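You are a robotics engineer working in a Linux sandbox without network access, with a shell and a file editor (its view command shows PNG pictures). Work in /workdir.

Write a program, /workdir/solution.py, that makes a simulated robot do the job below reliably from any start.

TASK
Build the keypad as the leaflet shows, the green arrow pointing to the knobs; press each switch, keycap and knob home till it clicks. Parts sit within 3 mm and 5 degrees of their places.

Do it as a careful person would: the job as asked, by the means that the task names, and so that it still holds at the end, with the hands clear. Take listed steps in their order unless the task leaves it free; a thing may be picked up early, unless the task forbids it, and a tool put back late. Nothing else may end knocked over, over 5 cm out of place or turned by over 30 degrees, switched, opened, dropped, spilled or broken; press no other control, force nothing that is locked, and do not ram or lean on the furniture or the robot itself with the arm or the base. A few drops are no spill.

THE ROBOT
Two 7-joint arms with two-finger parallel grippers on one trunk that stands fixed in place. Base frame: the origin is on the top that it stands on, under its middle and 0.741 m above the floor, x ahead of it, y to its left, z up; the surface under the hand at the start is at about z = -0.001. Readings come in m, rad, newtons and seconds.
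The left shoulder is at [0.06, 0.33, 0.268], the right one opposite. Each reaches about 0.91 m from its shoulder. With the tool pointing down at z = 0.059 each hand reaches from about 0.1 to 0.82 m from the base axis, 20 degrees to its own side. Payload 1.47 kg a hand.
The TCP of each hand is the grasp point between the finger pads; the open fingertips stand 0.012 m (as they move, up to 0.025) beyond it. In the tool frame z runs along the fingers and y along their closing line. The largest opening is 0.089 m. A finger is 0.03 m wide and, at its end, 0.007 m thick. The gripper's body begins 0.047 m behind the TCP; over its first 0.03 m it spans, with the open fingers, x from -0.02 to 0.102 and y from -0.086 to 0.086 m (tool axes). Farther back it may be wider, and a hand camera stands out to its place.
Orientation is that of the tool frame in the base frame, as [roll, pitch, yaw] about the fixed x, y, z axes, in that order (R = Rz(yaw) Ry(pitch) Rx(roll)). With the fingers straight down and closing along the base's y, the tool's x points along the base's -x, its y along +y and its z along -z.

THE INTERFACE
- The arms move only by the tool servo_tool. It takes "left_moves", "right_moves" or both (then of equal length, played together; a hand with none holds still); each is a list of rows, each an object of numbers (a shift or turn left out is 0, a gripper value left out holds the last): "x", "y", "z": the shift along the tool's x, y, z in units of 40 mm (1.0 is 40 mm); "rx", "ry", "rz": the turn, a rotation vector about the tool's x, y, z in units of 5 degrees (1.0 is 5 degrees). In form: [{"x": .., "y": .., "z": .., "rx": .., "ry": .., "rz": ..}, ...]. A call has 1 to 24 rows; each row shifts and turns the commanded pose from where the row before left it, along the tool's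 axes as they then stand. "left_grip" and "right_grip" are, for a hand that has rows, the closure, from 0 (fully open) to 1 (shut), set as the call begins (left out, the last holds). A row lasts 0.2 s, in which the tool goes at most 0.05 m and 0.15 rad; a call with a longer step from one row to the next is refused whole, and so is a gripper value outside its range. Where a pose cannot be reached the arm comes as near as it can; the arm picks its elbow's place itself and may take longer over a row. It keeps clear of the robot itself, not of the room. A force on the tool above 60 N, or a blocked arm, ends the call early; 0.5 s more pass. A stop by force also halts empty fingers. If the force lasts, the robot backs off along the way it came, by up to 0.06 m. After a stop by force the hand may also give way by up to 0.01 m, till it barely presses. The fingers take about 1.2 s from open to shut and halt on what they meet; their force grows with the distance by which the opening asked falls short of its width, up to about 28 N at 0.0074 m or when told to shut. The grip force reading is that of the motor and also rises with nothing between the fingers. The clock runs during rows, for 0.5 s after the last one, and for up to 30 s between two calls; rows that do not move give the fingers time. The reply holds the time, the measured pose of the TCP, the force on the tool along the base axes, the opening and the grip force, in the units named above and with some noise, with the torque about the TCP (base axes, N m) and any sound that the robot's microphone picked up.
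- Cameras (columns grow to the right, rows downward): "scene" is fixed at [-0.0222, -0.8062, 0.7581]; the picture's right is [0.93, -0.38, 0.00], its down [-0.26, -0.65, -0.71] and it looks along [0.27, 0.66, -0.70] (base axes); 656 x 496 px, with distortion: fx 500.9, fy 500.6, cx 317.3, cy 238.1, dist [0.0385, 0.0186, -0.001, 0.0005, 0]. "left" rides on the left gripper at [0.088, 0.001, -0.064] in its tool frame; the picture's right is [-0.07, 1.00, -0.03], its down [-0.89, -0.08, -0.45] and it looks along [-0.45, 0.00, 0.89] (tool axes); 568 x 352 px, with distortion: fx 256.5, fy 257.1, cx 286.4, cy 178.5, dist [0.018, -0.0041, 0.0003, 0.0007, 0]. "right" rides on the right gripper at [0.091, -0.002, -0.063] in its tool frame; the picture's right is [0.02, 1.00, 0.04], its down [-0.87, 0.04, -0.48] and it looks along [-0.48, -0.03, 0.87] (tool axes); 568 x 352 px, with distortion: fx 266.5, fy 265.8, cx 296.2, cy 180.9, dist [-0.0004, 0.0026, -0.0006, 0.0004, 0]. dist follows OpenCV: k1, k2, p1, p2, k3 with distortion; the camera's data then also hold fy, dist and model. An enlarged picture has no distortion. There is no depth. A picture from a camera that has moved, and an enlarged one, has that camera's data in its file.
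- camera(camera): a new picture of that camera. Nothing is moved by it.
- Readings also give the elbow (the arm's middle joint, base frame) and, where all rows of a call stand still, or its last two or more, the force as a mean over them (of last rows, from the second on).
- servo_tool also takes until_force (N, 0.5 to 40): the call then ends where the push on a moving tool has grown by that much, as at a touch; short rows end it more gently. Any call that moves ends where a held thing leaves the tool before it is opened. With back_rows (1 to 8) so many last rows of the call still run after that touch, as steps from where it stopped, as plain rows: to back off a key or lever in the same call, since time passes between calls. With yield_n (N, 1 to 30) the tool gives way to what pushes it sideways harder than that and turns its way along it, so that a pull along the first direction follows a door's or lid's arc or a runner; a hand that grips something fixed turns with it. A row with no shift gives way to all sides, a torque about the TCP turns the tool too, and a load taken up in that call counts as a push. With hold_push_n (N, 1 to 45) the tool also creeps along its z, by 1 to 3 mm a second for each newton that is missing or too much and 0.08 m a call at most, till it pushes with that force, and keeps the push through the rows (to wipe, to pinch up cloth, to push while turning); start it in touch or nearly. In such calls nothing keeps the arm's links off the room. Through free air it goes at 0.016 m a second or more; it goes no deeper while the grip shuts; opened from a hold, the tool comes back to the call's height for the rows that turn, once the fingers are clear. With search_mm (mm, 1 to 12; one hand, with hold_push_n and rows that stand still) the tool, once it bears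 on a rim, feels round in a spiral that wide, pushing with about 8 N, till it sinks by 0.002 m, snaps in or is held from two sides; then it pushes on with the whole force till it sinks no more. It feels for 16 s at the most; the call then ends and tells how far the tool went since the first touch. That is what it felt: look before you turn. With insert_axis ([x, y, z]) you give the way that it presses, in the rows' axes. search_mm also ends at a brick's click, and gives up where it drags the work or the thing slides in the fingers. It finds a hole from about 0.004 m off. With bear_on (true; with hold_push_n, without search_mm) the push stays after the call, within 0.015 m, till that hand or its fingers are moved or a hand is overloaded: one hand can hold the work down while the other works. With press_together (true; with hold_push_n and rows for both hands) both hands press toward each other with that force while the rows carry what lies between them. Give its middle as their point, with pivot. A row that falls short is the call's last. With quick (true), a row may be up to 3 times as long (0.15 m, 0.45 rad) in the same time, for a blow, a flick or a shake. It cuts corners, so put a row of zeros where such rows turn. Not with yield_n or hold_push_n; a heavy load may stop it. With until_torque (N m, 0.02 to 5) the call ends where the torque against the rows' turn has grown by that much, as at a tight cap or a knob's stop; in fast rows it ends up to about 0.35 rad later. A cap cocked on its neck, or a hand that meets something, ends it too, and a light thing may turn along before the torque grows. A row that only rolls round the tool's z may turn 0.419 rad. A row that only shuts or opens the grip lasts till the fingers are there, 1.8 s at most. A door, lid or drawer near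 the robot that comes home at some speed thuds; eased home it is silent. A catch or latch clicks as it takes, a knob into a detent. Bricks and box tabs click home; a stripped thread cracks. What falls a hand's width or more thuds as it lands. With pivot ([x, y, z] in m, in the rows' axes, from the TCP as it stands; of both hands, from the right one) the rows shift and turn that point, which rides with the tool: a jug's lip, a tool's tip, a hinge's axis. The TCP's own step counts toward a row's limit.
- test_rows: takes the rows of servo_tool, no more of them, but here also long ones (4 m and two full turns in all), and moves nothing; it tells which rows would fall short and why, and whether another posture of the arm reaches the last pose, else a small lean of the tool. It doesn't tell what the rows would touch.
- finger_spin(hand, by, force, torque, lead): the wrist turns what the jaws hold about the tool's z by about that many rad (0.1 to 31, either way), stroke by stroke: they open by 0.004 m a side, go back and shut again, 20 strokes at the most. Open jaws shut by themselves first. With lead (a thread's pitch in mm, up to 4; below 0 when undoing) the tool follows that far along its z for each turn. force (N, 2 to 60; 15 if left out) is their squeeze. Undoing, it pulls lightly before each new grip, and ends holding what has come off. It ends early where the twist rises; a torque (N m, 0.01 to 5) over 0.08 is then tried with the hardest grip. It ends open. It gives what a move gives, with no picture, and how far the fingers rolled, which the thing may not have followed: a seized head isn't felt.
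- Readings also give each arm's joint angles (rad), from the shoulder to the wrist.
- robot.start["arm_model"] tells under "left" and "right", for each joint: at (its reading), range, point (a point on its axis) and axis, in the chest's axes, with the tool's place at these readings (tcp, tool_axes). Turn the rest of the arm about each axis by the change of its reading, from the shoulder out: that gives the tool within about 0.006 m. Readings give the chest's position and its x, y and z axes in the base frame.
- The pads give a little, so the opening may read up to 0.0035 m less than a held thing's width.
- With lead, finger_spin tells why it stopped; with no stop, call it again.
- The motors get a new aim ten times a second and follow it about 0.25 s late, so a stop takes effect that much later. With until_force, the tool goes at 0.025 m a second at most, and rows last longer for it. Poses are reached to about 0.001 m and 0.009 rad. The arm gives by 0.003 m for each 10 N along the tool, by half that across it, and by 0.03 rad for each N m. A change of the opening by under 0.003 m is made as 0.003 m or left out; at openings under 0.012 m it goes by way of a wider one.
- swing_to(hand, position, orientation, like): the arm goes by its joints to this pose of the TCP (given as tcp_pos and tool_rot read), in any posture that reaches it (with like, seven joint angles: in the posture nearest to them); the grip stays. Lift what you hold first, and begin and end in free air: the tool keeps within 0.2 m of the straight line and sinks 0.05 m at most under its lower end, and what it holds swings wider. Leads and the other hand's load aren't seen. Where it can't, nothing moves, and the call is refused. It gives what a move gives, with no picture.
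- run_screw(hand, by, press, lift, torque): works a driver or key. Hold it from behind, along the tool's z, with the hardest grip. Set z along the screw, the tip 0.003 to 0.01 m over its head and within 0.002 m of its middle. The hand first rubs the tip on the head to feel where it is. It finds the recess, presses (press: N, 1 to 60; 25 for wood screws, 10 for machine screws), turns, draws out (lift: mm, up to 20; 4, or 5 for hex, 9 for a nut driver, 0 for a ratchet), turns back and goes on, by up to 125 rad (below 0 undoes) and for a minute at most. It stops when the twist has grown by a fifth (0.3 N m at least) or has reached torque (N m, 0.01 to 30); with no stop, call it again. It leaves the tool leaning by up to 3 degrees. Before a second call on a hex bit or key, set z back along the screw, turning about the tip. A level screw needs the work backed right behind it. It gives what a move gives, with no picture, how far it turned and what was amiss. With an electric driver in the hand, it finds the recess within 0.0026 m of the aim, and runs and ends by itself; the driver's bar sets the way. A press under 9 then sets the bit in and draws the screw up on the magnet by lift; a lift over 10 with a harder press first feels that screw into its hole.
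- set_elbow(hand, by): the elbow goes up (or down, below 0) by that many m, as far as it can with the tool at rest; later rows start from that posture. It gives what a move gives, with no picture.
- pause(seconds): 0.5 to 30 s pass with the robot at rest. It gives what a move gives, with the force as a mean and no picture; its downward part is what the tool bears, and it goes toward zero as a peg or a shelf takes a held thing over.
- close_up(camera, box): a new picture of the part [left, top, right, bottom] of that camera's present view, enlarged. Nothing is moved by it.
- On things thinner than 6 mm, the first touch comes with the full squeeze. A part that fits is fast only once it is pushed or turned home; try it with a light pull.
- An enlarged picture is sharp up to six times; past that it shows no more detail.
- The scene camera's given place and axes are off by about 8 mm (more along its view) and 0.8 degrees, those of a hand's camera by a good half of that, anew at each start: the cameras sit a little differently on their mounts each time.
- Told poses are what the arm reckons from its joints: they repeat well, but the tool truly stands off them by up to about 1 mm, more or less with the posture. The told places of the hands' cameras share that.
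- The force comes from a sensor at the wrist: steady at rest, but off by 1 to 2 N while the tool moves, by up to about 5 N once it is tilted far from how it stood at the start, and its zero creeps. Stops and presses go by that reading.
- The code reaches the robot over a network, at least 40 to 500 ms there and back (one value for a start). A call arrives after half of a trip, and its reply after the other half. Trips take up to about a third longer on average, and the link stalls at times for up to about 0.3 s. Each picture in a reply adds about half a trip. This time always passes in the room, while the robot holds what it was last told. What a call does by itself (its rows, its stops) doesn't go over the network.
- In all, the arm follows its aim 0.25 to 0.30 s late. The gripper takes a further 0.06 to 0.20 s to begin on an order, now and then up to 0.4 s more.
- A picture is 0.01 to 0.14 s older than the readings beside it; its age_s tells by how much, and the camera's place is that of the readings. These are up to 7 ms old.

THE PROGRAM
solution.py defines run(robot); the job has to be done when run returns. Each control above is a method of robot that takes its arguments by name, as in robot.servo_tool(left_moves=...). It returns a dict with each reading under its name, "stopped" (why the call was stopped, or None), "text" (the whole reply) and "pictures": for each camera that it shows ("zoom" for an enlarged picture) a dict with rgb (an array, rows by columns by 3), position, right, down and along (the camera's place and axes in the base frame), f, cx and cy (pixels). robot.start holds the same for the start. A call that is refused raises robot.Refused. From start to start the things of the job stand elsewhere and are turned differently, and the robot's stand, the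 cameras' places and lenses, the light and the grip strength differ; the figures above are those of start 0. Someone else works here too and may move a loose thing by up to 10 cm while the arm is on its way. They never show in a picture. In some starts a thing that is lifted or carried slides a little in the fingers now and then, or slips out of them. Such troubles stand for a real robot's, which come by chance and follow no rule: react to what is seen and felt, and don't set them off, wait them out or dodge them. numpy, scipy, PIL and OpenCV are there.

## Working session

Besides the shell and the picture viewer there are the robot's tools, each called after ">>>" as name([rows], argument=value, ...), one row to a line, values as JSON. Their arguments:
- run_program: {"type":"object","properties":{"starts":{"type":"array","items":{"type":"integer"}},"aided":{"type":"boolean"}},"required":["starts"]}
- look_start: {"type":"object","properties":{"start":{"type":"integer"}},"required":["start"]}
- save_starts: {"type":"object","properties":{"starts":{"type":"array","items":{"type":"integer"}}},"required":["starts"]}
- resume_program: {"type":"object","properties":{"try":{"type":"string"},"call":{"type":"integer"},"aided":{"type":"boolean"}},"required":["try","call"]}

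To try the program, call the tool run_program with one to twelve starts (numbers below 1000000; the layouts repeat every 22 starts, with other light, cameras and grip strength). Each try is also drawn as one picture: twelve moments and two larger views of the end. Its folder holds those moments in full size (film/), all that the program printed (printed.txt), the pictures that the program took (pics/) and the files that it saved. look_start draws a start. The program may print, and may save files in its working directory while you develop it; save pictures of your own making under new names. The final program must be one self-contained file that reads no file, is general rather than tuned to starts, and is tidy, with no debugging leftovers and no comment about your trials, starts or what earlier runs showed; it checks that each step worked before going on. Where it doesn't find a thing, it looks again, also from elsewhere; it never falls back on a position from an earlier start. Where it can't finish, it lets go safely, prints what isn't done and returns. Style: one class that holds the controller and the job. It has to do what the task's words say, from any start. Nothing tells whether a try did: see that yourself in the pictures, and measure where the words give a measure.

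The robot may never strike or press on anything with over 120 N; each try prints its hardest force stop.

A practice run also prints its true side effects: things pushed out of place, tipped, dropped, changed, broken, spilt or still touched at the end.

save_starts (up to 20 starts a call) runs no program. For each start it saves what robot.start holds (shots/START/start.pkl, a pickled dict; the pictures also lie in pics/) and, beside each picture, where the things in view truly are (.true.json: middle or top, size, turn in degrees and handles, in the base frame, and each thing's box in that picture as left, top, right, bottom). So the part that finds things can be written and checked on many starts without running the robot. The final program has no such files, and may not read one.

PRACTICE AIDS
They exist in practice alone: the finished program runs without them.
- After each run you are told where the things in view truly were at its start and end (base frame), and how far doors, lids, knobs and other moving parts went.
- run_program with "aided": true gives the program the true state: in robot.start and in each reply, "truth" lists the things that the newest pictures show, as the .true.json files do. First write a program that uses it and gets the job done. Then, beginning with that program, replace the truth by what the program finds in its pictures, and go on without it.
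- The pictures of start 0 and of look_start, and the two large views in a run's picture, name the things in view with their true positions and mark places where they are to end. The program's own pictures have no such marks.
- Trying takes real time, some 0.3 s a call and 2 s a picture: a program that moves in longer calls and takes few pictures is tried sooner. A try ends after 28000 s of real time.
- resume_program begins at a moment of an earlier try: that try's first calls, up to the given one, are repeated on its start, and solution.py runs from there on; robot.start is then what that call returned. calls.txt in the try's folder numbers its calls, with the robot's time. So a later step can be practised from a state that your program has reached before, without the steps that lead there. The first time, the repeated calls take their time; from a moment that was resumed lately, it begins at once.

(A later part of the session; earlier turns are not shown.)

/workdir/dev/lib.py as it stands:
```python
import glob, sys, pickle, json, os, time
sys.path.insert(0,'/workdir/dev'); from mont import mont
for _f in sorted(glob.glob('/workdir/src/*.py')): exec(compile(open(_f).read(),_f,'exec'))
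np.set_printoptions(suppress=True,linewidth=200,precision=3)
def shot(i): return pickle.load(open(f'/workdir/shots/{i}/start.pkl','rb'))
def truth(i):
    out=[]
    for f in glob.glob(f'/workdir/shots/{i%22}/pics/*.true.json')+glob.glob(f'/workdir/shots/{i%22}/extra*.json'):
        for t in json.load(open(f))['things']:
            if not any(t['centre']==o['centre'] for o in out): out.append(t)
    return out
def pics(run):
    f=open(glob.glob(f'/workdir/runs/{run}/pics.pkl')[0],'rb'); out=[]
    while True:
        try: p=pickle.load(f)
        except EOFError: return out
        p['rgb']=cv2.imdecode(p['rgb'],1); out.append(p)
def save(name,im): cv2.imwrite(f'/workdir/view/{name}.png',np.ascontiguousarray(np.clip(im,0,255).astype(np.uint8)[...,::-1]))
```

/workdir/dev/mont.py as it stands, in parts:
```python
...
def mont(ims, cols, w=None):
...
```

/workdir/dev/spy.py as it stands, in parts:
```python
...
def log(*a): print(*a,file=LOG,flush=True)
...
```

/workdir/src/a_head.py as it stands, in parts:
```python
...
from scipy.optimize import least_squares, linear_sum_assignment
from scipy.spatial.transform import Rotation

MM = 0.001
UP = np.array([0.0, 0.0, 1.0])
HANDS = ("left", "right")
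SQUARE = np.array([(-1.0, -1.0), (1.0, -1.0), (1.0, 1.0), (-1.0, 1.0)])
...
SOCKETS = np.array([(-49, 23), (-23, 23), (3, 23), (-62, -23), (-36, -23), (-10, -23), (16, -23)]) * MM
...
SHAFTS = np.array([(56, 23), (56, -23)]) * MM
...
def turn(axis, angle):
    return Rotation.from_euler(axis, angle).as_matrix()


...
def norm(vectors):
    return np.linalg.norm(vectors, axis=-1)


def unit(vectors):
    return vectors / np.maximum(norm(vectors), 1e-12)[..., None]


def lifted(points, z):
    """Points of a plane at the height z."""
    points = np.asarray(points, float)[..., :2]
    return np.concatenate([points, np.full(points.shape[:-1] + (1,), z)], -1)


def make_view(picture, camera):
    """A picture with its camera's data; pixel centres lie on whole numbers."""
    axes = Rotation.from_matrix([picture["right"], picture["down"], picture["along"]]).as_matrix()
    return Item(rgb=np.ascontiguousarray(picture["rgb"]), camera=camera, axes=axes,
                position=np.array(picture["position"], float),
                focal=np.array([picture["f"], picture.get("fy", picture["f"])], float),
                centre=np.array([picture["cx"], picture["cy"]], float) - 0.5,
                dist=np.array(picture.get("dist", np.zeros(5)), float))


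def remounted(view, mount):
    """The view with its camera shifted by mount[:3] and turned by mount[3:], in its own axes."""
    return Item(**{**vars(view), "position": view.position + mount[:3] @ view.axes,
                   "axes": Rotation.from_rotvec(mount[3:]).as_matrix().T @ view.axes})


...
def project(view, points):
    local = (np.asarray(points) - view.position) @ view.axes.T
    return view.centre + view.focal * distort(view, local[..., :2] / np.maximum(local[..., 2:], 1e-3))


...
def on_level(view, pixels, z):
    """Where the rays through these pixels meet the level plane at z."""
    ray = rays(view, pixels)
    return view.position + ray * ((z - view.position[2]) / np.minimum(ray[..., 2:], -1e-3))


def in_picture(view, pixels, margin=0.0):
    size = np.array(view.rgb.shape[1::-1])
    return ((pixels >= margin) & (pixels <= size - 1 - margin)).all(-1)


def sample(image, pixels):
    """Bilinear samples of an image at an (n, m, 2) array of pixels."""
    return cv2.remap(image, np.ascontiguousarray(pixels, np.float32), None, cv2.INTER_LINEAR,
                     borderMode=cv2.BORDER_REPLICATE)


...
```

View /workdir/view/a.png

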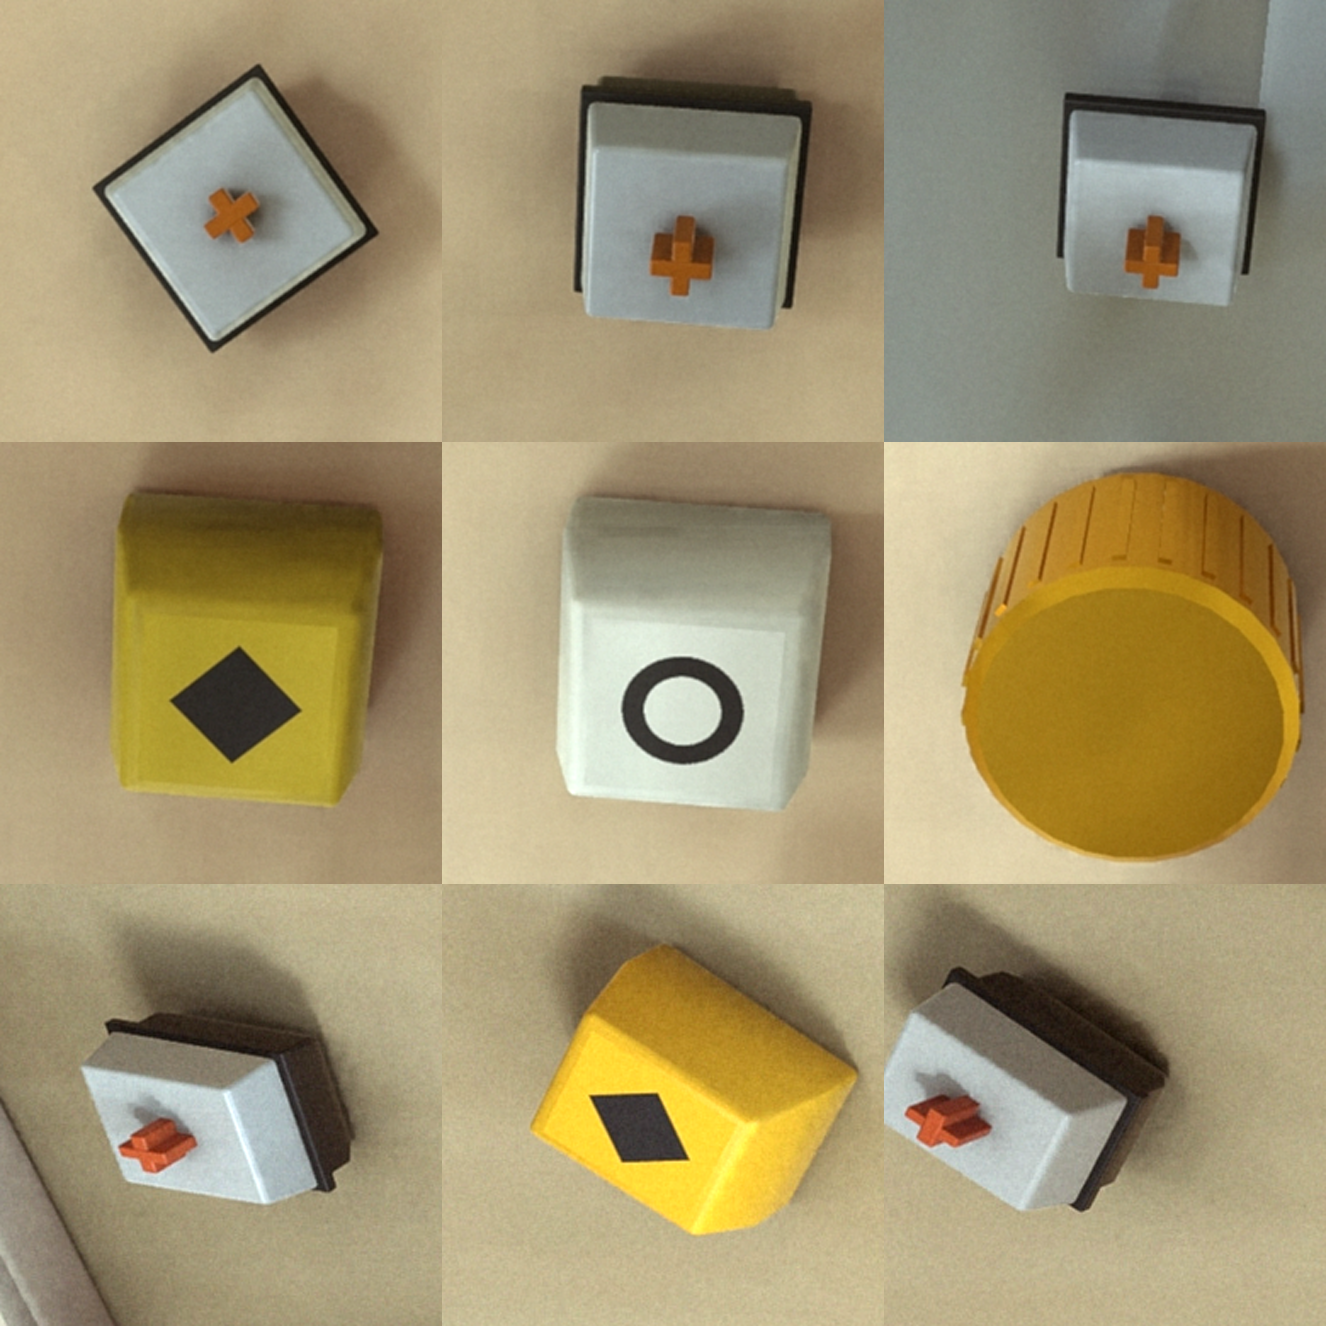

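```bash
cd /workdir && sed -i 's/^from scipy.spatial.transform import Rotation/from scipy.spatial import ConvexHull\nfrom scipy.spatial.transform import Rotation/' src/a_head.py && cat > src/c_shapes.py <<'EOF'


# ---------------------------------------------------------------- shapes
# A shape is a set of convex solids and of closed lines that show on them, with its origin in the middle
# of its foot. A body is a shape with a place, axes and a scale.

def circle(count=24):
    angles = np.arange(count) * 2 * np.pi / count
    return np.stack([np.cos(angles), np.sin(angles)], -1)


def cross(length, width):
    arm = np.array([(width, -width), (length, -width), (length, width)])
    return np.vstack([arm @ turn("z", k * np.pi / 2)[:2, :2].T for k in range(4)])


def diagonal(figure):
    return figure @ turn("z", np.pi / 4)[:2, :2]


def solid(section, *levels):
    """The hull of a section that is scaled anew at each level: pairs of (size, height) in mm."""
    corners = np.vstack([lifted(section * size, z) for size, z in levels]) * MM
    return Item(corners=corners, planes=np.unique(ConvexHull(corners).equations.round(7), axis=0))


def shape(solids, *lines):
    """Lines are pairs of (figure, height) in mm."""
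    return Item(solids=solids, lines=[lifted(figure, z) * MM for figure, z in lines],
                corners=np.vstack([one.corners for one in solids] or [np.zeros(3)]))


def make_shapes(P):
    SYMBOLS = {"red": [circle() * P['dot']], "yellow": [diagonal(SQUARE * P['dia'])],
               "green": [np.array([(P['tip'], 0), (-P['back'], P['wide']), (-P['back'], -P['wide'])])], "blue": [cross(P['pl'], P['pw'])],
               "purple": [diagonal(cross(P['xl'], P['xw']))], "white": [circle() * P['ro'], circle() * P['ri']], "black": [SQUARE * P['sq']]}
    SHAPES = {colour: shape([solid(SQUARE, (P['c0'], 0), (P['c0'], P['cs']), (P['c1'], P['ch']))], *((figure, P['sh']) for figure in figures))
              for colour, figures in SYMBOLS.items()}
    SHAPES["switch"] = shape([solid(SQUARE, (P['b0'], 0), (P['b1'], P['bz']), (P['b1'], P['f0'])), solid(SQUARE, (P['fw'], P['f0']), (P['fw'], P['f1'])),
                              solid(SQUARE, (P['h0'], P['f1']), (P['h1'], P['hz'])),
                              solid(SQUARE * (P['sl'], P['sw']), (1, P['hz']), (1, P['sz'])), solid(SQUARE * (P['sw'], P['sl']), (1, P['hz']), (1, P['sz']))])
    SHAPES["knob"] = shape([solid(circle(), (P['k0'], 0), (P['k0'], P['kz']), (P['k1'], P['kh']))], (circle() * P['k1'], P['kh']))
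    SHAPES["case"] = shape([solid(SQUARE * (P['cx'],P['cy']), (1, -P['cz']), (1, 0))], (SQUARE * (P['cx'],P['cy']), 0))
    SHAPES["hole"] = shape([], (SQUARE * P['hole'], 0))
    SHAPES["shaft"] = shape([solid(circle(12), (P['t0'], 0), (P['t0'], P['tz']), (P['t1'], P['th']))])
    return SHAPES
PAR=dict(dot=3.5,dia=3.1,tip=4.5,back=3.5,wide=4,pl=4.5,pw=1,xl=5,xw=1,ro=4.1,ri=2.7,sq=3.2,c0=9,cs=4,c1=7.3,ch=14,sh=14,
  b0=5.8,b1=6.9,bz=2,f0=6.5,f1=7.5,fw=7.8,h0=7,h1=6,hz=13,sl=2,sw=.6,sz=17,k0=11,kz=16,k1=10,kh=17,cx=82,cy=50,cz=25,hole=7.1,t0=3,t1=2,tz=11,th=12)
SHAPES=make_shapes(PAR)


def body(kind, place, axes, scale):
    return Item(kind=kind, shape=SHAPES[kind], place=np.array(place, float), axes=axes, scale=scale)


def moved(thing, shift=0.0, spin=np.eye(3), about=None):
    """A copy of the body, turned about a point (its own place if none is given) and shifted."""
    about = thing.place if about is None else about
    return Item(**{**vars(thing), "place": about + spin @ (thing.place - about) + shift, "axes": spin @ thing.axes})


def in_room(thing, points):
    return thing.place + thing.scale * np.asarray(points) @ thing.axes.T


def on_body(thing, points):
    return (points - thing.place) @ thing.axes / thing.scale


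def yaw_of(thing):
    return np.arctan2(thing.axes[1, 0], thing.axes[0, 0])


def hidden(eye, points, things):
    """Which points lie in or behind one of these bodies."""
    covered = np.zeros(len(points), bool)
    for thing in things:
        start, ends = on_body(thing, eye), on_body(thing, points)
        for planes in (one.planes for one in thing.shape.solids):
            rate = (ends - start) @ planes[:, :3].T + 1e-12
            crossing = -(planes[:, :3] @ start + planes[:, 3] + 0.03 * MM) / rate
            enters = np.where(rate < 0, crossing, 0).max(1)
            covered |= enters < np.minimum(np.where(rate > 0, crossing, 1).min(1), 1)
    return covered


def edges_of(eye, things, spacing, blinds=()):
    """Points along the edges that show from the eye, with their directions and the index of their body."""
    segments, owners = [], []
    for index, thing in enumerate(things):
        loops = [in_room(thing, line) for line in thing.shape.lines]
        screen = Rotation.align_vectors([UP], [thing.place - eye])[0].as_matrix()
        for corners in (in_room(thing, one.corners) for one in thing.shape.solids):
            seen = (corners - eye) @ screen.T
            flat = np.float32(seen[:, :2] / np.maximum(seen[:, 2:], 1e-3))
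            loops.append(corners[cv2.convexHull(flat, returnPoints=False).ravel()])
        segments += [np.stack([loop, np.roll(loop, -1, 0) - loop], 1) for loop in loops]
        owners += [index] * sum(map(len, loops))
    starts, runs = np.vstack(segments).transpose(1, 0, 2)
    ends = np.cumsum(norm(runs))
    marks = np.arange(spacing / 2, ends[-1], spacing)
    which = np.searchsorted(ends, marks)
    along = unit(runs)[which]
    points = starts[which] + runs[which] + along * (marks - ends[which])[:, None]
    shown = ~hidden(eye, points, [*things, *blinds])
    return Item(points=points[shown], along=along[shown], owner=np.array(owners)[which][shown])


# ---------------------------------------------------------------- finding shapes in pictures

def tones(view):
    """The picture on a logarithmic scale, on which an edge is as strong in shadow as in light."""
    return np.log(view.rgb.astype(np.float32) + 12)


def plan_of(view, middle, half, cell):
    """The view's tones laid on the level plane through a point: rows run along y, columns along x."""
    steps = np.arange(-round(half / cell), round(half / cell) + 1) * cell
    points = middle + lifted(np.stack(np.meshgrid(steps, steps), -1), 0)
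    pixels = project(view, points)
    blur = 0.4 * cell * view.focal[0] / norm(middle - view.position)
    return sample(cv2.GaussianBlur(tones(view), (0, 0), max(blur, 0.5)), pixels), points, in_picture(view, pixels)


def edge_field(plan):
    """How clearly an edge runs through each cell, as a vector at twice the angle of its normal."""
    gx, gy = (cv2.Scharr(plan, -1, *order, scale=1 / 16) for order in ((1, 0), (0, 1)))
    field = np.dstack([(gx * gx - gy * gy).sum(2), 2 * (gx * gy).sum(2)])
    return field / ((gx * gx + gy * gy).sum(2)[..., None] + 0.1 ** 2)


def search(view, guesses, span, cell, count=1):
    """Slides each guess, a list of bodies, over the level about its place. Returns the best (score, bodies)."""
    middle = guesses[0][0].place
    eye = view.position
    stencils = []
    for things in guesses:
        edges = edges_of(eye, things, 1.5 * cell)
        flat, ahead = ((eye + (points - eye) * (middle[2] - eye[2]) / (points[:, 2:] - eye[2]) - middle)[:, :2]
                       for points in (edges.points, edges.points + 0.1 * MM * edges.along))
        angle = 2 * np.arctan2(*(ahead - flat).T[::-1])
        stencils.append(((flat / cell).round().astype(int), -np.stack([np.cos(angle), np.sin(angle)], -1)))
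    reach = max(abs(cells).max() for cells, _ in stencils)
    slide = round(span / cell)
    plan, _, shown = plan_of(view, middle, (slide + reach) * cell, cell)
    field = np.float32(edge_field(plan) * shown[..., None])
    scores = []
    for cells, directions in stencils:
        stencil = np.zeros((2 * reach + 1, 2 * reach + 1, 2), np.float32)
        np.add.at(stencil, (cells[:, 1] + reach, cells[:, 0] + reach), directions / len(cells))
        scores.append(cv2.matchTemplate(field, stencil, cv2.TM_CCORR))
    scores, found = np.array(scores), []
    for _ in range(count):
        k, row, column = np.unravel_index(scores.argmax(), scores.shape)
        shift = np.array([column - slide, row - slide, 0]) * cell
        found.append((scores.max(), [moved(thing, shift) for thing in guesses[k]]))
        scores[:, max(row - 8, 0):row + 9, max(column - 8, 0):column + 9] = -1
    return found


def match_edges(view, things, window, spacing, blinds=()):
    """Finds each edge point's counterpart in the picture, no farther off than the window."""
    edges = edges_of(view.position, things, spacing, blinds)
    pixels = project(view, edges.points)
    inside = in_picture(view, pixels, 4)
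    points, pixels = edges.points[inside], pixels[inside]
    along = unit(project(view, points + 0.1 * MM * edges.along[inside]) - pixels)
    across = along[:, ::-1] * (1, -1)
    density = view.focal[0] / norm(things[0].place - view.position)
    reach = max(window * density, 1.5)
    offsets = np.arange(-np.ceil(2 * reach) - 3, np.ceil(2 * reach) + 4) / 2
    gap = strength = np.zeros(0)
    if len(points):
        smooth = cv2.GaussianBlur(tones(view), (0, 0), 0.8)
        lines = pixels[:, None] + offsets[:, None] * across[:, None]
        profile = np.mean([sample(smooth, lines + k * along[:, None]) for k in (-1.5, 0, 1.5)], axis=0)
        step = norm(profile[:, 4:] - profile[:, :-4])
        before, here, after = step[:, :-2], step[:, 1:-1], step[:, 2:]
        merit = (here >= before) * (here > after) * here / (here + 0.15) * (1 - 0.5 * (offsets[3:-3] / reach) ** 2)
        best = np.arange(len(points)), merit.argmax(1)
        gap = offsets[3:-3][best[1]] + 0.25 * np.clip((after - before)[best] / np.maximum((2 * here - after - before)[best], 1e-6), -1, 1)
        strength = (merit[best] > 0) * here[best] ** 2 / (here[best] ** 2 + 0.06 ** 2)
    return Item(view=view, points=points, owner=edges.owner[inside], across=across, density=density,
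                found=pixels + gap[:, None] * across, gap=gap, strength=strength)


def misses(match, points, view=None):
    """By how many pixels these points miss the edges that were found for them."""
    return ((project(view or match.view, points) - match.found) * match.across).sum(-1)


def support(match):
    """For each edge point, how well the picture bears it out (0 to 1)."""
    return match.strength * (abs(match.gap) < max(0.3 * MM * match.density, 0.9))


LEVEL = np.eye(6)[[0, 1, 5]] * [[5 * MM], [5 * MM], [0.2]]


def refine(views, things, freedom=LEVEL, windows=(0.8, 0.5, 0.3), spacing=0.6 * MM, blinds=()):
    """Moves the bodies as one till their edges lie on those of the views. Returns them and the last matches.

    Each row of the freedom is a likely motion: a shift and a rotation vector.
    """
    for window in windows:
        matches = [match_edges(view, things, window * MM, spacing, blinds) for view in views]
        about = things[0].place

        def errors(motion):
            return np.concatenate([misses(match, match.points + motion[:3] + np.cross(motion[3:], match.points - about))
                                   for match in matches])

        now = errors(np.zeros(6))
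        slopes = np.stack([(errors(0.01 * motion) - now) / 0.01 for motion in freedom], -1)
        strength = np.concatenate([match.strength for match in matches])
        spread = np.concatenate([np.full(len(match.gap), max(0.3 * window * MM * match.density, 0.4)) for match in matches])
        amounts = np.zeros(len(freedom))
        for _ in range(8):
            weighted = slopes.T * strength / (spread ** 2 + (now + slopes @ amounts) ** 2) / 10
            amounts = np.linalg.solve(weighted @ slopes + np.eye(len(freedom)), -weighted @ now)
        motion = amounts @ freedom
        things = [moved(thing, motion[:3], Rotation.from_rotvec(motion[3:]).as_matrix(), about) for thing in things]
    return things, [match_edges(view, things, 0.5 * MM, spacing, blinds) for view in views]
EOF
cat >> dev/lib.py <<'EOF'
def vw(p,mount=None):
    t=make_view(p,p.get('camera') or p.get('hand')); t.rgb=(t.rgb/p.get('white',1)).astype('f4')
    v=remounted(t,p['mount'] if mount is None else mount); v.told=t; return v
def draw(v,things,zoom=2,gain=1.3,crop=None,blinds=(),spacing=.6e-3,text=None):
    im=cv2.resize(np.clip(v.rgb*gain,0,255).astype('u1'),None,fx=zoom,fy=zoom,interpolation=cv2.INTER_CUBIC)
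    if things:
        m=match_edges(v,things,.5e-3,spacing,blinds); s=support(m)
        for u,k in zip(project(v,m.points),s): cv2.circle(im,tuple((((u+.5)*zoom-.5)*16).round().astype(int).tolist()),12,(0,255,0) if k>.5 else (255,0,0),-1,cv2.LINE_AA,4)
    if crop:
        c=(project(v,in_room(things[0],(0,0,.008)))*zoom).astype(int) if things else np.array(im.shape[1::-1])//2; im=cv2.getRectSubPix(im,(crop,crop),tuple(map(float,c)))
    if text: cv2.putText(im,text,(3,14),0,.45,(255,255,0),1)
    return im
EOF
cat > dev/t_case.py <<'EOF'
exec(open('dev/lib.py').read())
def build(case):
    return [case]+[body('hole',in_room(case,lifted(s,0)),case.axes,case.scale) for s in SOCKETS]+[body('shaft',in_room(case,lifted(s,0)),case.axes,case.scale) for s in SHAFTS]
ims=[]
for r in('009_start7','009_start15'):
  for p in pics(r):
    if p['tag'] not in('case','survey'): continue
    v=vw(p); t0=time.time()
    mid=on_level(v,np.array([284,130]),.019)
    def flat(c): 
        b=build(c)[:8]; b[0]=Item(**{**vars(c),'shape':shape([],(SQUARE*(82,50),0))}); return b
    c=search(v,[flat(body('case',mid,turn('z',a),.96)) for a in np.radians(np.arange(0,360,4))],.3,.003,3); t1=time.time()
    res=[]
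    for sc,th in c:
        s2,th=search(v,[build(body('case',th[0].place,turn('z',a)@th[0].axes,s)) for a in np.radians([-2,-1,0,1,2]) for s in(.91,.935,.96,.985,1.01)],.006,.001)[0]
        res.append((s2,sc,th))
    s2,sc,th=max(res,key=lambda r:r[0]); t2=time.time()
    th,m=refine([v],th,np.vstack([LEVEL,[0,0,.005,0,0,0]]),(2,1,.5),1.5e-3)
    s=support(m[0]); print(r,p['tag'],[(round(float(b),2),round(float(a),2)) for a,b,_ in res],th[0].place,'%.1f'%np.degrees(yaw_of(th[0])),th[0].scale,np.array([s[m[0].owner==k].mean() if (m[0].owner==k).any() else -1 for k in range(10)]).round(1),'%.1f %.1f %.1f'%(t1-t0,t2-t1,time.time()-t2))
    if p['tag']=='case': ims.append(draw(v,th,spacing=2e-3,zoom=1.4))
save('a',mont([ims[k] for k in(0,2,4,6,8,10)],2))
EOF
python3 dev/t_case.py
```

```text
009_start7 survey [(0.53, 0.63), (0.46, 0.41), (0.39, 0.42)] [0.139 0.032 0.024] -64.8 1.01 [0.7 0.7 0.6 0.7 0.9 0.8 0.8 0.8 0.5 0.6] 0.5 0.4 0.0
009_start7 survey [(0.29, 0.24), (0.28, 0.25), (0.26, 0.23)] [ 0.128 -0.797  0.019] 46.7 0.935 [0.4 0.4 0.3 0.5 0.2 0.  0.4 0.5 0.4 0.3] 0.4 0.4 0.0
009_start7 survey [(0.42, 0.41), (0.31, 0.23), (0.29, 0.21)] [0.206 0.221 0.019] 104.7 0.96 [0.6 0.  0.1 0.1 0.  0.  0.1 0.5 0.5 0.5] 0.6 0.4 0.0
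009_start7 survey [(0.31, 0.25), (0.29, 0.26), (0.28, 0.16)] [-0.063 -0.625  0.019] 8.7 0.91 [0.4 0.1 0.1 0.3 0.3 0.2 0.1 0.3 0.1 0.2] 0.4 0.4 0.0
009_start7 survey [(0.35, 0.43), (0.32, 0.26), (0.32, 0.32)] [0.142 0.03  0.021] -65.2 1.01 [ 1.  -1.  -1.  -1.   0.6  0.6  0.5  0.5 -1.   0.3] 0.4 0.4 0.0
009_start7 survey [(0.3, 0.32), (0.28, 0.24), (0.27, 0.29)] [ 0.552 -0.204  0.021] -168.9 1.01 [0.5 0.2 0.1 0.4 0.3 0.5 0.3 0.3 0.  0.3] 0.4 0.4 0.0
009_start7 survey [(0.29, 0.22), (0.28, 0.21), (0.25, 0.18)] [0.568 0.589 0.021] 65.0 0.91 [ 0.5  0.7  0.4  0.4  0.3  0.3  0.4  0.2 -1.   0. ] 0.4 0.4 0.0
009_start7 survey [(0.4, 0.51), (0.39, 0.38), (0.33, 0.26)] [0.131 0.029 0.021] -65.3 1.01 [ 0.9  0.6  0.5  0.6  0.6  0.5  0.4  0.4  0.4 -1. ] 0.4 0.4 0.0
009_start7 survey [(0.28, 0.22), (0.26, 0.22), (0.23, 0.21)] [ 0.524 -0.193  0.022] -129.3 0.91 [0.4 0.3 0.2 0.2 0.4 0.3 0.4 0.3 0.2 0.4] 0.4 0.4 0.0
009_start7 survey [(0.39, 0.24), (0.3, 0.23), (0.3, 0.24)] [0.483 0.165 0.02 ] 13.2 0.96 [0.6 0.  0.3 0.2 0.3 0.4 0.4 0.4 0.1 0.1] 0.4 0.4 0.0
009_start7 case [(0.57, 0.64), (0.43, 0.41), (0.4, 0.38)] [0.132 0.032 0.019] -65.1 0.985 [0.9 0.5 0.4 0.4 0.8 0.5 0.5 0.5 0.3 0.6] 0.4 0.4 0.0
009_start7 case [(0.55, 0.65), (0.44, 0.44), (0.33, 0.38)] [0.14  0.027 0.018] -65.2 0.985 [0.9 0.5 0.5 0.5 0.3 0.5 0.5 0.6 0.4 0.4] 0.4 0.4 0.0
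009_start7 case [(0.71, 0.77), (0.41, 0.43), (0.32, 0.35)] [0.133 0.026 0.018] -65.1 0.985 [0.8 0.5 0.5 0.6 0.6 0.6 0.6 0.8 0.3 0.4] 0.4 0.4 0.0
009_start7 case [(0.42, 0.49), (0.36, 0.36), (0.36, 0.4)] [0.136 0.024 0.022] -65.3 1.01 [ 0.9  0.5  0.5  0.5  0.5  0.3  0.3  0.4 -1.  -1. ] 0.4 0.4 0.0
009_start7 case [(0.32, 0.36), (0.31, 0.45), (0.29, 0.36)] [0.137 0.036 0.022] -65.3 1.01 [ 0.9  0.4  0.5  0.5 -1.   0.4  0.5  0.7  0.4  0.4] 0.4 0.4 0.0
009_start7 case [(0.42, 0.57), (0.33, 0.36), (0.31, 0.28)] [0.141 0.029 0.021] -65.1 1.01 [0.6 1.  1.  0.9 0.5 0.7 0.7 0.8 0.7 0.5] 0.4 0.4 0.0
009_start15 survey [(0.51, 0.48), (0.42, 0.36), (0.41, 0.36)] [ 0.226 -0.034  0.02 ] -83.5 0.96 [ 0.8  0.5  0.3  0.8  0.5  0.5  0.4 -1.  -1.  -1. ] 0.4 0.5 0.0
009_start15 survey [(0.33, 0.27), (0.3, 0.27), (0.27, 0.25)] [ 0.093 -0.319  0.021] -179.9 0.91 [0.5 0.2 0.1 0.1 0.2 0.  0.2 0.1 0.  0. ] 0.4 0.4 0.0
009_start15 survey [(0.33, 0.25), (0.26, 0.2), (0.26, 0.23)] [0.342 0.658 0.021] 81.0 1.01 [0.3 0.  0.  0.3 0.3 0.3 0.1 0.3 0.2 0.2] 0.5 0.4 0.0
009_start15 survey [(0.57, 0.55), (0.35, 0.32), (0.32, 0.35)] [ 0.224 -0.046  0.02 ] -83.3 0.91 [0.6 0.5 0.5 0.5 0.5 0.5 0.5 0.5 0.3 0.6] 0.5 0.4 0.0
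009_start15 survey [(0.4, 0.4), (0.29, 0.25), (0.29, 0.23)] [ 0.023 -0.607  0.021] -171.7 0.91 [0.4 0.2 0.  0.  0.  0.  0.  0.  0.  0. ] 0.4 0.4 0.0
009_start15 survey [(0.68, 0.8), (0.48, 0.44), (0.4, 0.48)] [ 0.226 -0.035  0.022] -83.5 0.91 [0.8 0.5 0.5 0.5 0.4 0.5 0.5 0.5 0.7 0.9] 0.6 0.3 0.0
009_start15 survey [(0.3, 0.27), (0.28, 0.27), (0.27, 0.28)] [ 0.165 -0.468  0.023] -0.5 0.935 [0.3 0.  0.  0.2 0.  0.  0.1 0.  0.  0. ] 0.4 0.4 0.0
009_start15 survey [(0.29, 0.31), (0.27, 0.27), (0.27, 0.31)] [0.432 0.17  0.019] -85.0 0.91 [0.5 0.1 0.4 0.4 0.2 0.1 0.3 0.2 0.3 0.2] 0.4 0.3 0.0
009_start15 survey [(0.38, 0.35), (0.31, 0.27), (0.29, 0.23)] [0.214 0.242 0.015] 96.5 0.91 [0.6 0.2 0.3 0.  0.5 0.1 0.8 0.1 0.3 0.4] 0.4 0.4 0.0
009_start15 survey [(0.46, 0.5), (0.3, 0.29), (0.3, 0.26)] [ 0.221 -0.038  0.021] -83.6 0.935 [ 0.9 -1.  -1.   0.8  0.5  0.5  0.5  0.6  0.8  0.5] 0.4 0.4 0.0
009_start15 case [(0.6, 0.64), (0.5, 0.49), (0.43, 0.43)] [ 0.228 -0.039  0.019] -83.6 0.935 [0.9 0.5 0.5 0.4 0.7 0.5 0.5 0.5 0.2 0.4] 0.4 0.3 0.0
009_start15 case [(0.57, 0.68), (0.46, 0.47), (0.45, 0.49)] [ 0.223 -0.042  0.019] -83.6 0.935 [0.9 0.2 0.4 0.7 0.5 0.6 0.6 0.6 0.3 0.2] 0.5 0.3 0.0
009_start15 case [(0.76, 0.84), (0.48, 0.47), (0.41, 0.5)] [ 0.224 -0.038  0.019] -83.6 0.935 [0.8 0.5 0.6 0.6 0.5 0.5 0.6 0.6 0.2 0.4] 0.5 0.4 0.0
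009_start15 case [(0.42, 0.47), (0.36, 0.42), (0.3, 0.31)] [ 0.224 -0.034  0.018] 96.6 0.96 [0.6 0.2 0.1 0.  0.  0.  0.2 0.2 0.4 0.3] 0.5 0.3 0.0
009_start15 case [(0.43, 0.63), (0.36, 0.4), (0.33, 0.39)] [ 0.23  -0.04   0.016] -83.4 0.91 [0.8 0.3 0.2 0.2 0.4 0.4 0.4 0.2 0.5 0.7] 0.4 0.4 0.0
009_start15 case [(0.44, 0.55), (0.36, 0.4), (0.3, 0.22)] [ 0.225 -0.045  0.015] -83.5 0.91 [0.7 0.5 0.6 0.5 0.5 0.5 0.5 0.6 0.5 0.3] 0.4 0.4 0.0
```

View /workdir/view/a.png

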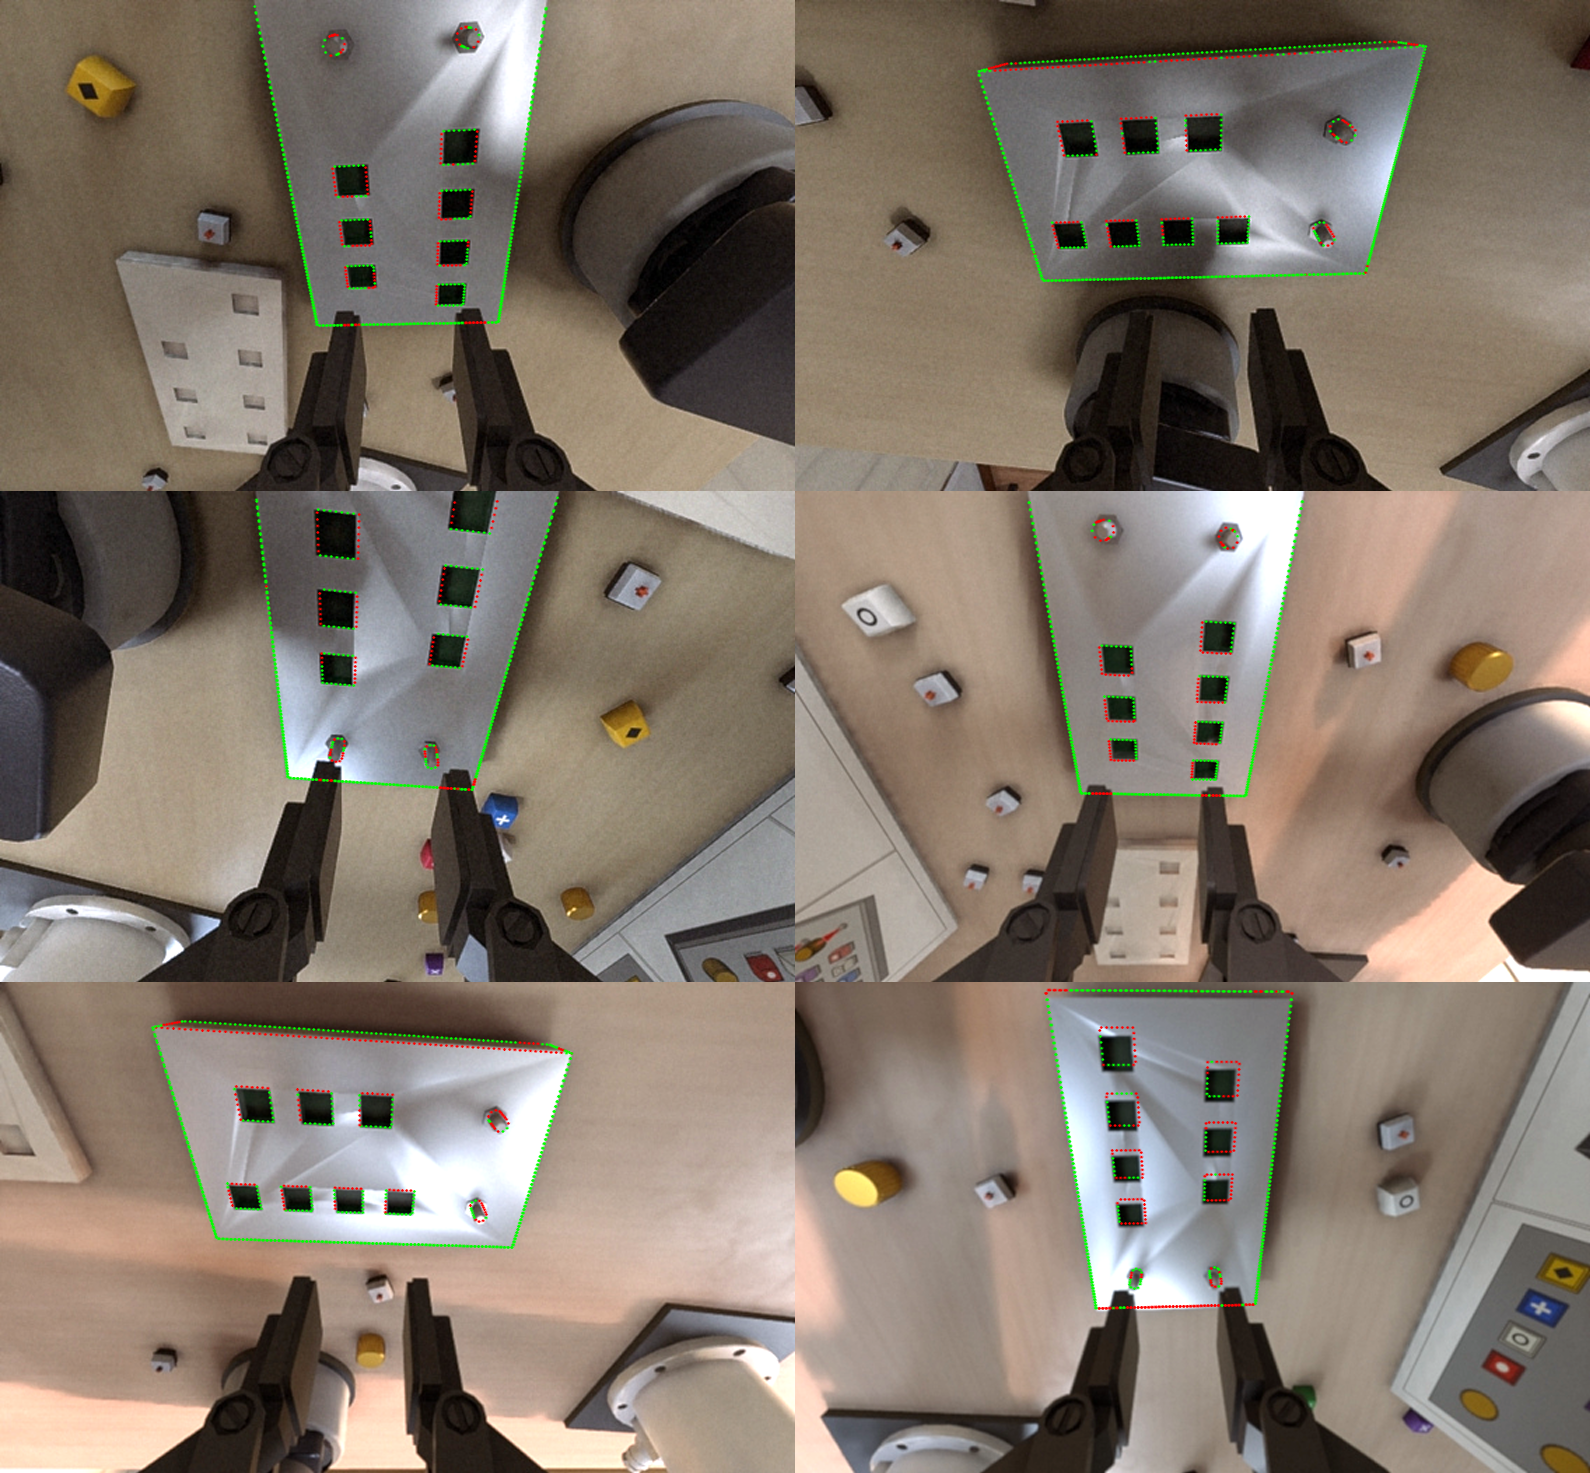

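```bash
cd /workdir && python3 - <<'EOF'
s=open('src/c_shapes.py').read()
a=s.index('def match_edges'); b=s.index('def misses')
s=s[:a]+'''def match_edges(view, things, window, spacing):
    """Finds each edge point's counterpart in the picture, no farther off than the window."""
    edges = edges_of(view.position, things, spacing, view.blinds)
    pixels = project(view, edges.points)
    inside = in_picture(view, pixels, 4)
    points, pixels = edges.points[inside], pixels[inside]
    along = unit(project(view, points + 0.1 * MM * edges.along[inside]) - pixels)
    across = along[:, ::-1] * (1, -1)
    density = view.focal[0] / norm(things[0].place - view.position)
    reach = max(window * density, 1.5)
    offsets = np.arange(-np.ceil(2 * reach) - 3, np.ceil(2 * reach) + 4) / 2
    gap = strength = np.zeros(0)
    if len(points):
        smooth = cv2.GaussianBlur(view.rgb, (0, 0), 0.7)
        lines = pixels[:, None] + offsets[:, None] * across[:, None]
        profile = np.mean([sample(smooth, lines + k * along[:, None]) for k in (-1.5, 0, 1.5)], axis=0)
        step = norm(profile[:, 4:] - profile[:, :-4])
        before, here, after = step[:, :-2], step[:, 1:-1], step[:, 2:]
        contrast = (here >= before) * (here > after) * here / (norm(profile[:, 3:-3]) + 30)
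        merit = contrast / (contrast + 0.1) * (1 - 0.5 * (offsets[3:-3] / reach) ** 2)
        best = np.arange(len(points)), merit.argmax(1)
        gap = offsets[3:-3][best[1]] + 0.25 * np.clip((after - before) / (2 * here - after - before + 1e-6), -1, 1)[best]
        strength = contrast[best] ** 2 / (contrast[best] ** 2 + 0.035 ** 2)
    return Item(view=view, points=points, owner=edges.owner[inside], across=across, density=density,
                found=pixels + gap[:, None] * across, gap=gap, strength=strength)


'''+s[b:]
s=s.replace(", spacing=0.6 * MM, blinds=()):",", spacing=0.6 * MM):").replace("spacing, blinds) for view","spacing) for view")
s=s.replace('''    return SHAPES
''','''    SHAPES["finger"] = shape([block((-15.5, -0.3, -9), (15.5, 7.5, 25)), block((-9, 1, -22), (9, 13, 16), (-14, 1, -47), (14, 65, -38))])
    return SHAPES
''')
s=s.replace('''def solid(section, *levels):
    """The hull of a section that is scaled anew at each level: pairs of (size, height) in mm."""
    corners = np.vstack([lifted(section * size, z) for size, z in levels]) * MM
    return Item(corners=corners, planes=np.unique(ConvexHull(corners).equations.round(7), axis=0))
''','''def hull_of(corners):
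    return Item(corners=corners, planes=np.unique(ConvexHull(corners).equations.round(7), axis=0))


def solid(section, *levels):
    """The hull of a section that is scaled anew at each level: pairs of (size, height) in mm."""
    return hull_of(np.vstack([lifted(section * size, z) for size, z in levels]) * MM)


def block(*corners):
    """The hull of boxes, each given by two opposite corners in mm."""
    return hull_of(np.array([corner for ends in zip(corners[::2], corners[1::2])
                             for corner in itertools.product(*zip(*ends))]) * MM)
''')
s=s.replace('''def hidden(eye''','''def fingers(tcp, axes, gap):
    return [body("finger", tcp + side * gap / 2 * axes[:, 1], axes * (side, side, 1), 1.0) for side in (1, -1)]


def hidden(eye''')
open('src/c_shapes.py','w').write(s)
s=open('src/a_head.py').read()
s=s.replace('''rgb=np.ascontiguousarray(picture["rgb"]), camera=camera, axes=axes,''','''rgb=np.ascontiguousarray(picture["rgb"], np.float32), camera=camera, axes=axes, blinds=[],''')
open('src/a_head.py','w').write(s)
s=open('dev/lib.py').read()
s=s.replace("spacing,blinds); s=","spacing); s=").replace("v.told=t; return v","v.told=t\n    if p.get('frame') is not None: v.blinds=t.blinds=fingers(*p['frame'],p.get('gap',.03))\n    return v")
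open('dev/lib.py','w').write(s)
EOF
cat > dev/t_cal.py <<'EOF'
exec(open('dev/lib.py').read())
def build(case):
    return [case]+[body('hole',in_room(case,lifted(s,0)),case.axes,case.scale) for s in SOCKETS]+[body('shaft',in_room(case,lifted(s,0)),case.axes,case.scale) for s in SHAFTS]
FREE=np.diag([.005,.005,.005,.015,.015,.1])
def calibrate(obs):
    c0=obs[0][0]
    def unpack(x): return body('case',c0.place+x[6:9],turn('z',yaw_of(c0)+x[9]),c0.scale+x[10])
    def res(x):
        c=unpack(x); J=x[11:].reshape(-1,6)
        return np.concatenate([m.strength*misses(m,in_room(c,on_body(k,m.points)),remounted(m.view.told,x[:6]+j))/.3 for (k,m),j in zip(obs,J)]+[(J/np.repeat([.00015,.0005],3)).ravel(),x[:6]/np.repeat([.005,.01],3)])
    s=least_squares(res,np.zeros(11+6*len(obs)),x_scale=1e-3); 
    return s.x[:6],unpack(s.x),s.fun.std()*.3,s.x[11:].reshape(-1,6)
ims=[]; out={}
for r,pl,yaw in(('009_start7',(.136,.03,.019),-65),('009_start15',(.225,-.04,.019),-83.5)):
 for h in HANDS:
  obs=[]
  for p in pics(r):
    if p['tag'] not in('case','survey') or p['camera']!=h: continue
    v=vw(p)
    if not in_picture(v,project(v,np.array(pl))): continue
    s2,th=search(v,[build(body('case',pl,turn('z',np.radians(yaw)),s))[:8] for s in(.91,.935,.96,.985,1.01)],.015,.001)[0]
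    th,m=refine([v],th,FREE,(3,2,1,.5),1.5e-3)
    m=match_edges(v,th[1:],.7e-3,2e-3)
    if len(m.gap)>60 and support(m).mean()>.8: obs.append((th[0],m))
    print(p['tag'],len(m.gap),'%.2f'%support(m).mean(),end=' | ')
  mount,case,rms,J=calibrate(obs); out[r,h]=mount,case.place,case.axes,case.scale
  print('\n',r,h,mount*1000,case.place*1000,'%.2f %.4f rms %.3f'%(np.degrees(yaw_of(case)),case.scale,rms),abs(J).max(0)*1000)
  v=remounted(obs[-1][1].view.told,mount); b=v.blinds; im=draw(v,build(case),spacing=2e-3,zoom=1.4); v.blinds=[]
  for u in project(v,edges_of(v.position,b,.001).points): cv2.circle(im,tuple((u*1.4).astype(int).tolist()),1,(0,255,255))
  ims.append(im)
pickle.dump(out,open('dev/cal009.pkl','wb'))
save('a',mont(ims,2))
EOF
python3 dev/t_cal.py
```

```text
case 189 0.66 | case 187 0.85 | case 196 0.58 | 
 009_start7 left [ 0.    -0.    -0.     0.61  -2.19  -1.374] [137.916  28.006  21.636] -65.17 0.9614 rms 0.122 [0.    0.    0.    0.002 0.005 0.003]
survey 201 0.95 | survey 115 0.77 | survey 137 0.94 | case 201 0.57 | case 161 0.84 | case 201 1.00 | 
 009_start7 right [-4.738  4.209  4.52   0.061  6.356  1.878] [135.233  29.566  24.257] -65.19 0.9849 rms 0.178 [0.079 0.196 0.139 0.297 0.228 0.181]
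survey 110 0.99 | case 186 0.70 | case 175 0.77 | case 186 0.82 | 
 009_start15 left [ 2.456  1.283  0.913  1.525  0.846 -9.692] [220.76  -41.116  15.257] -83.08 0.9559 rms 0.166 [0.017 0.001 0.041 0.018 0.02  0.076]
survey 147 0.56 | survey 181 0.60 | case 181 0.61 | case 181 0.46 | case 181 0.70 | Traceback (most recent call last):
  File "/workdir/dev/t_cal.py", line 26, in <module>
    mount,case,rms,J=calibrate(obs); out[r,h]=mount,case.place,case.axes,case.scale
                     ~~~~~~~~~^^^^^
  File "/workdir/dev/t_cal.py", line 6, in calibrate
    c0=obs[0][0]
       ~~~^^^
IndexError: list index out of range
```

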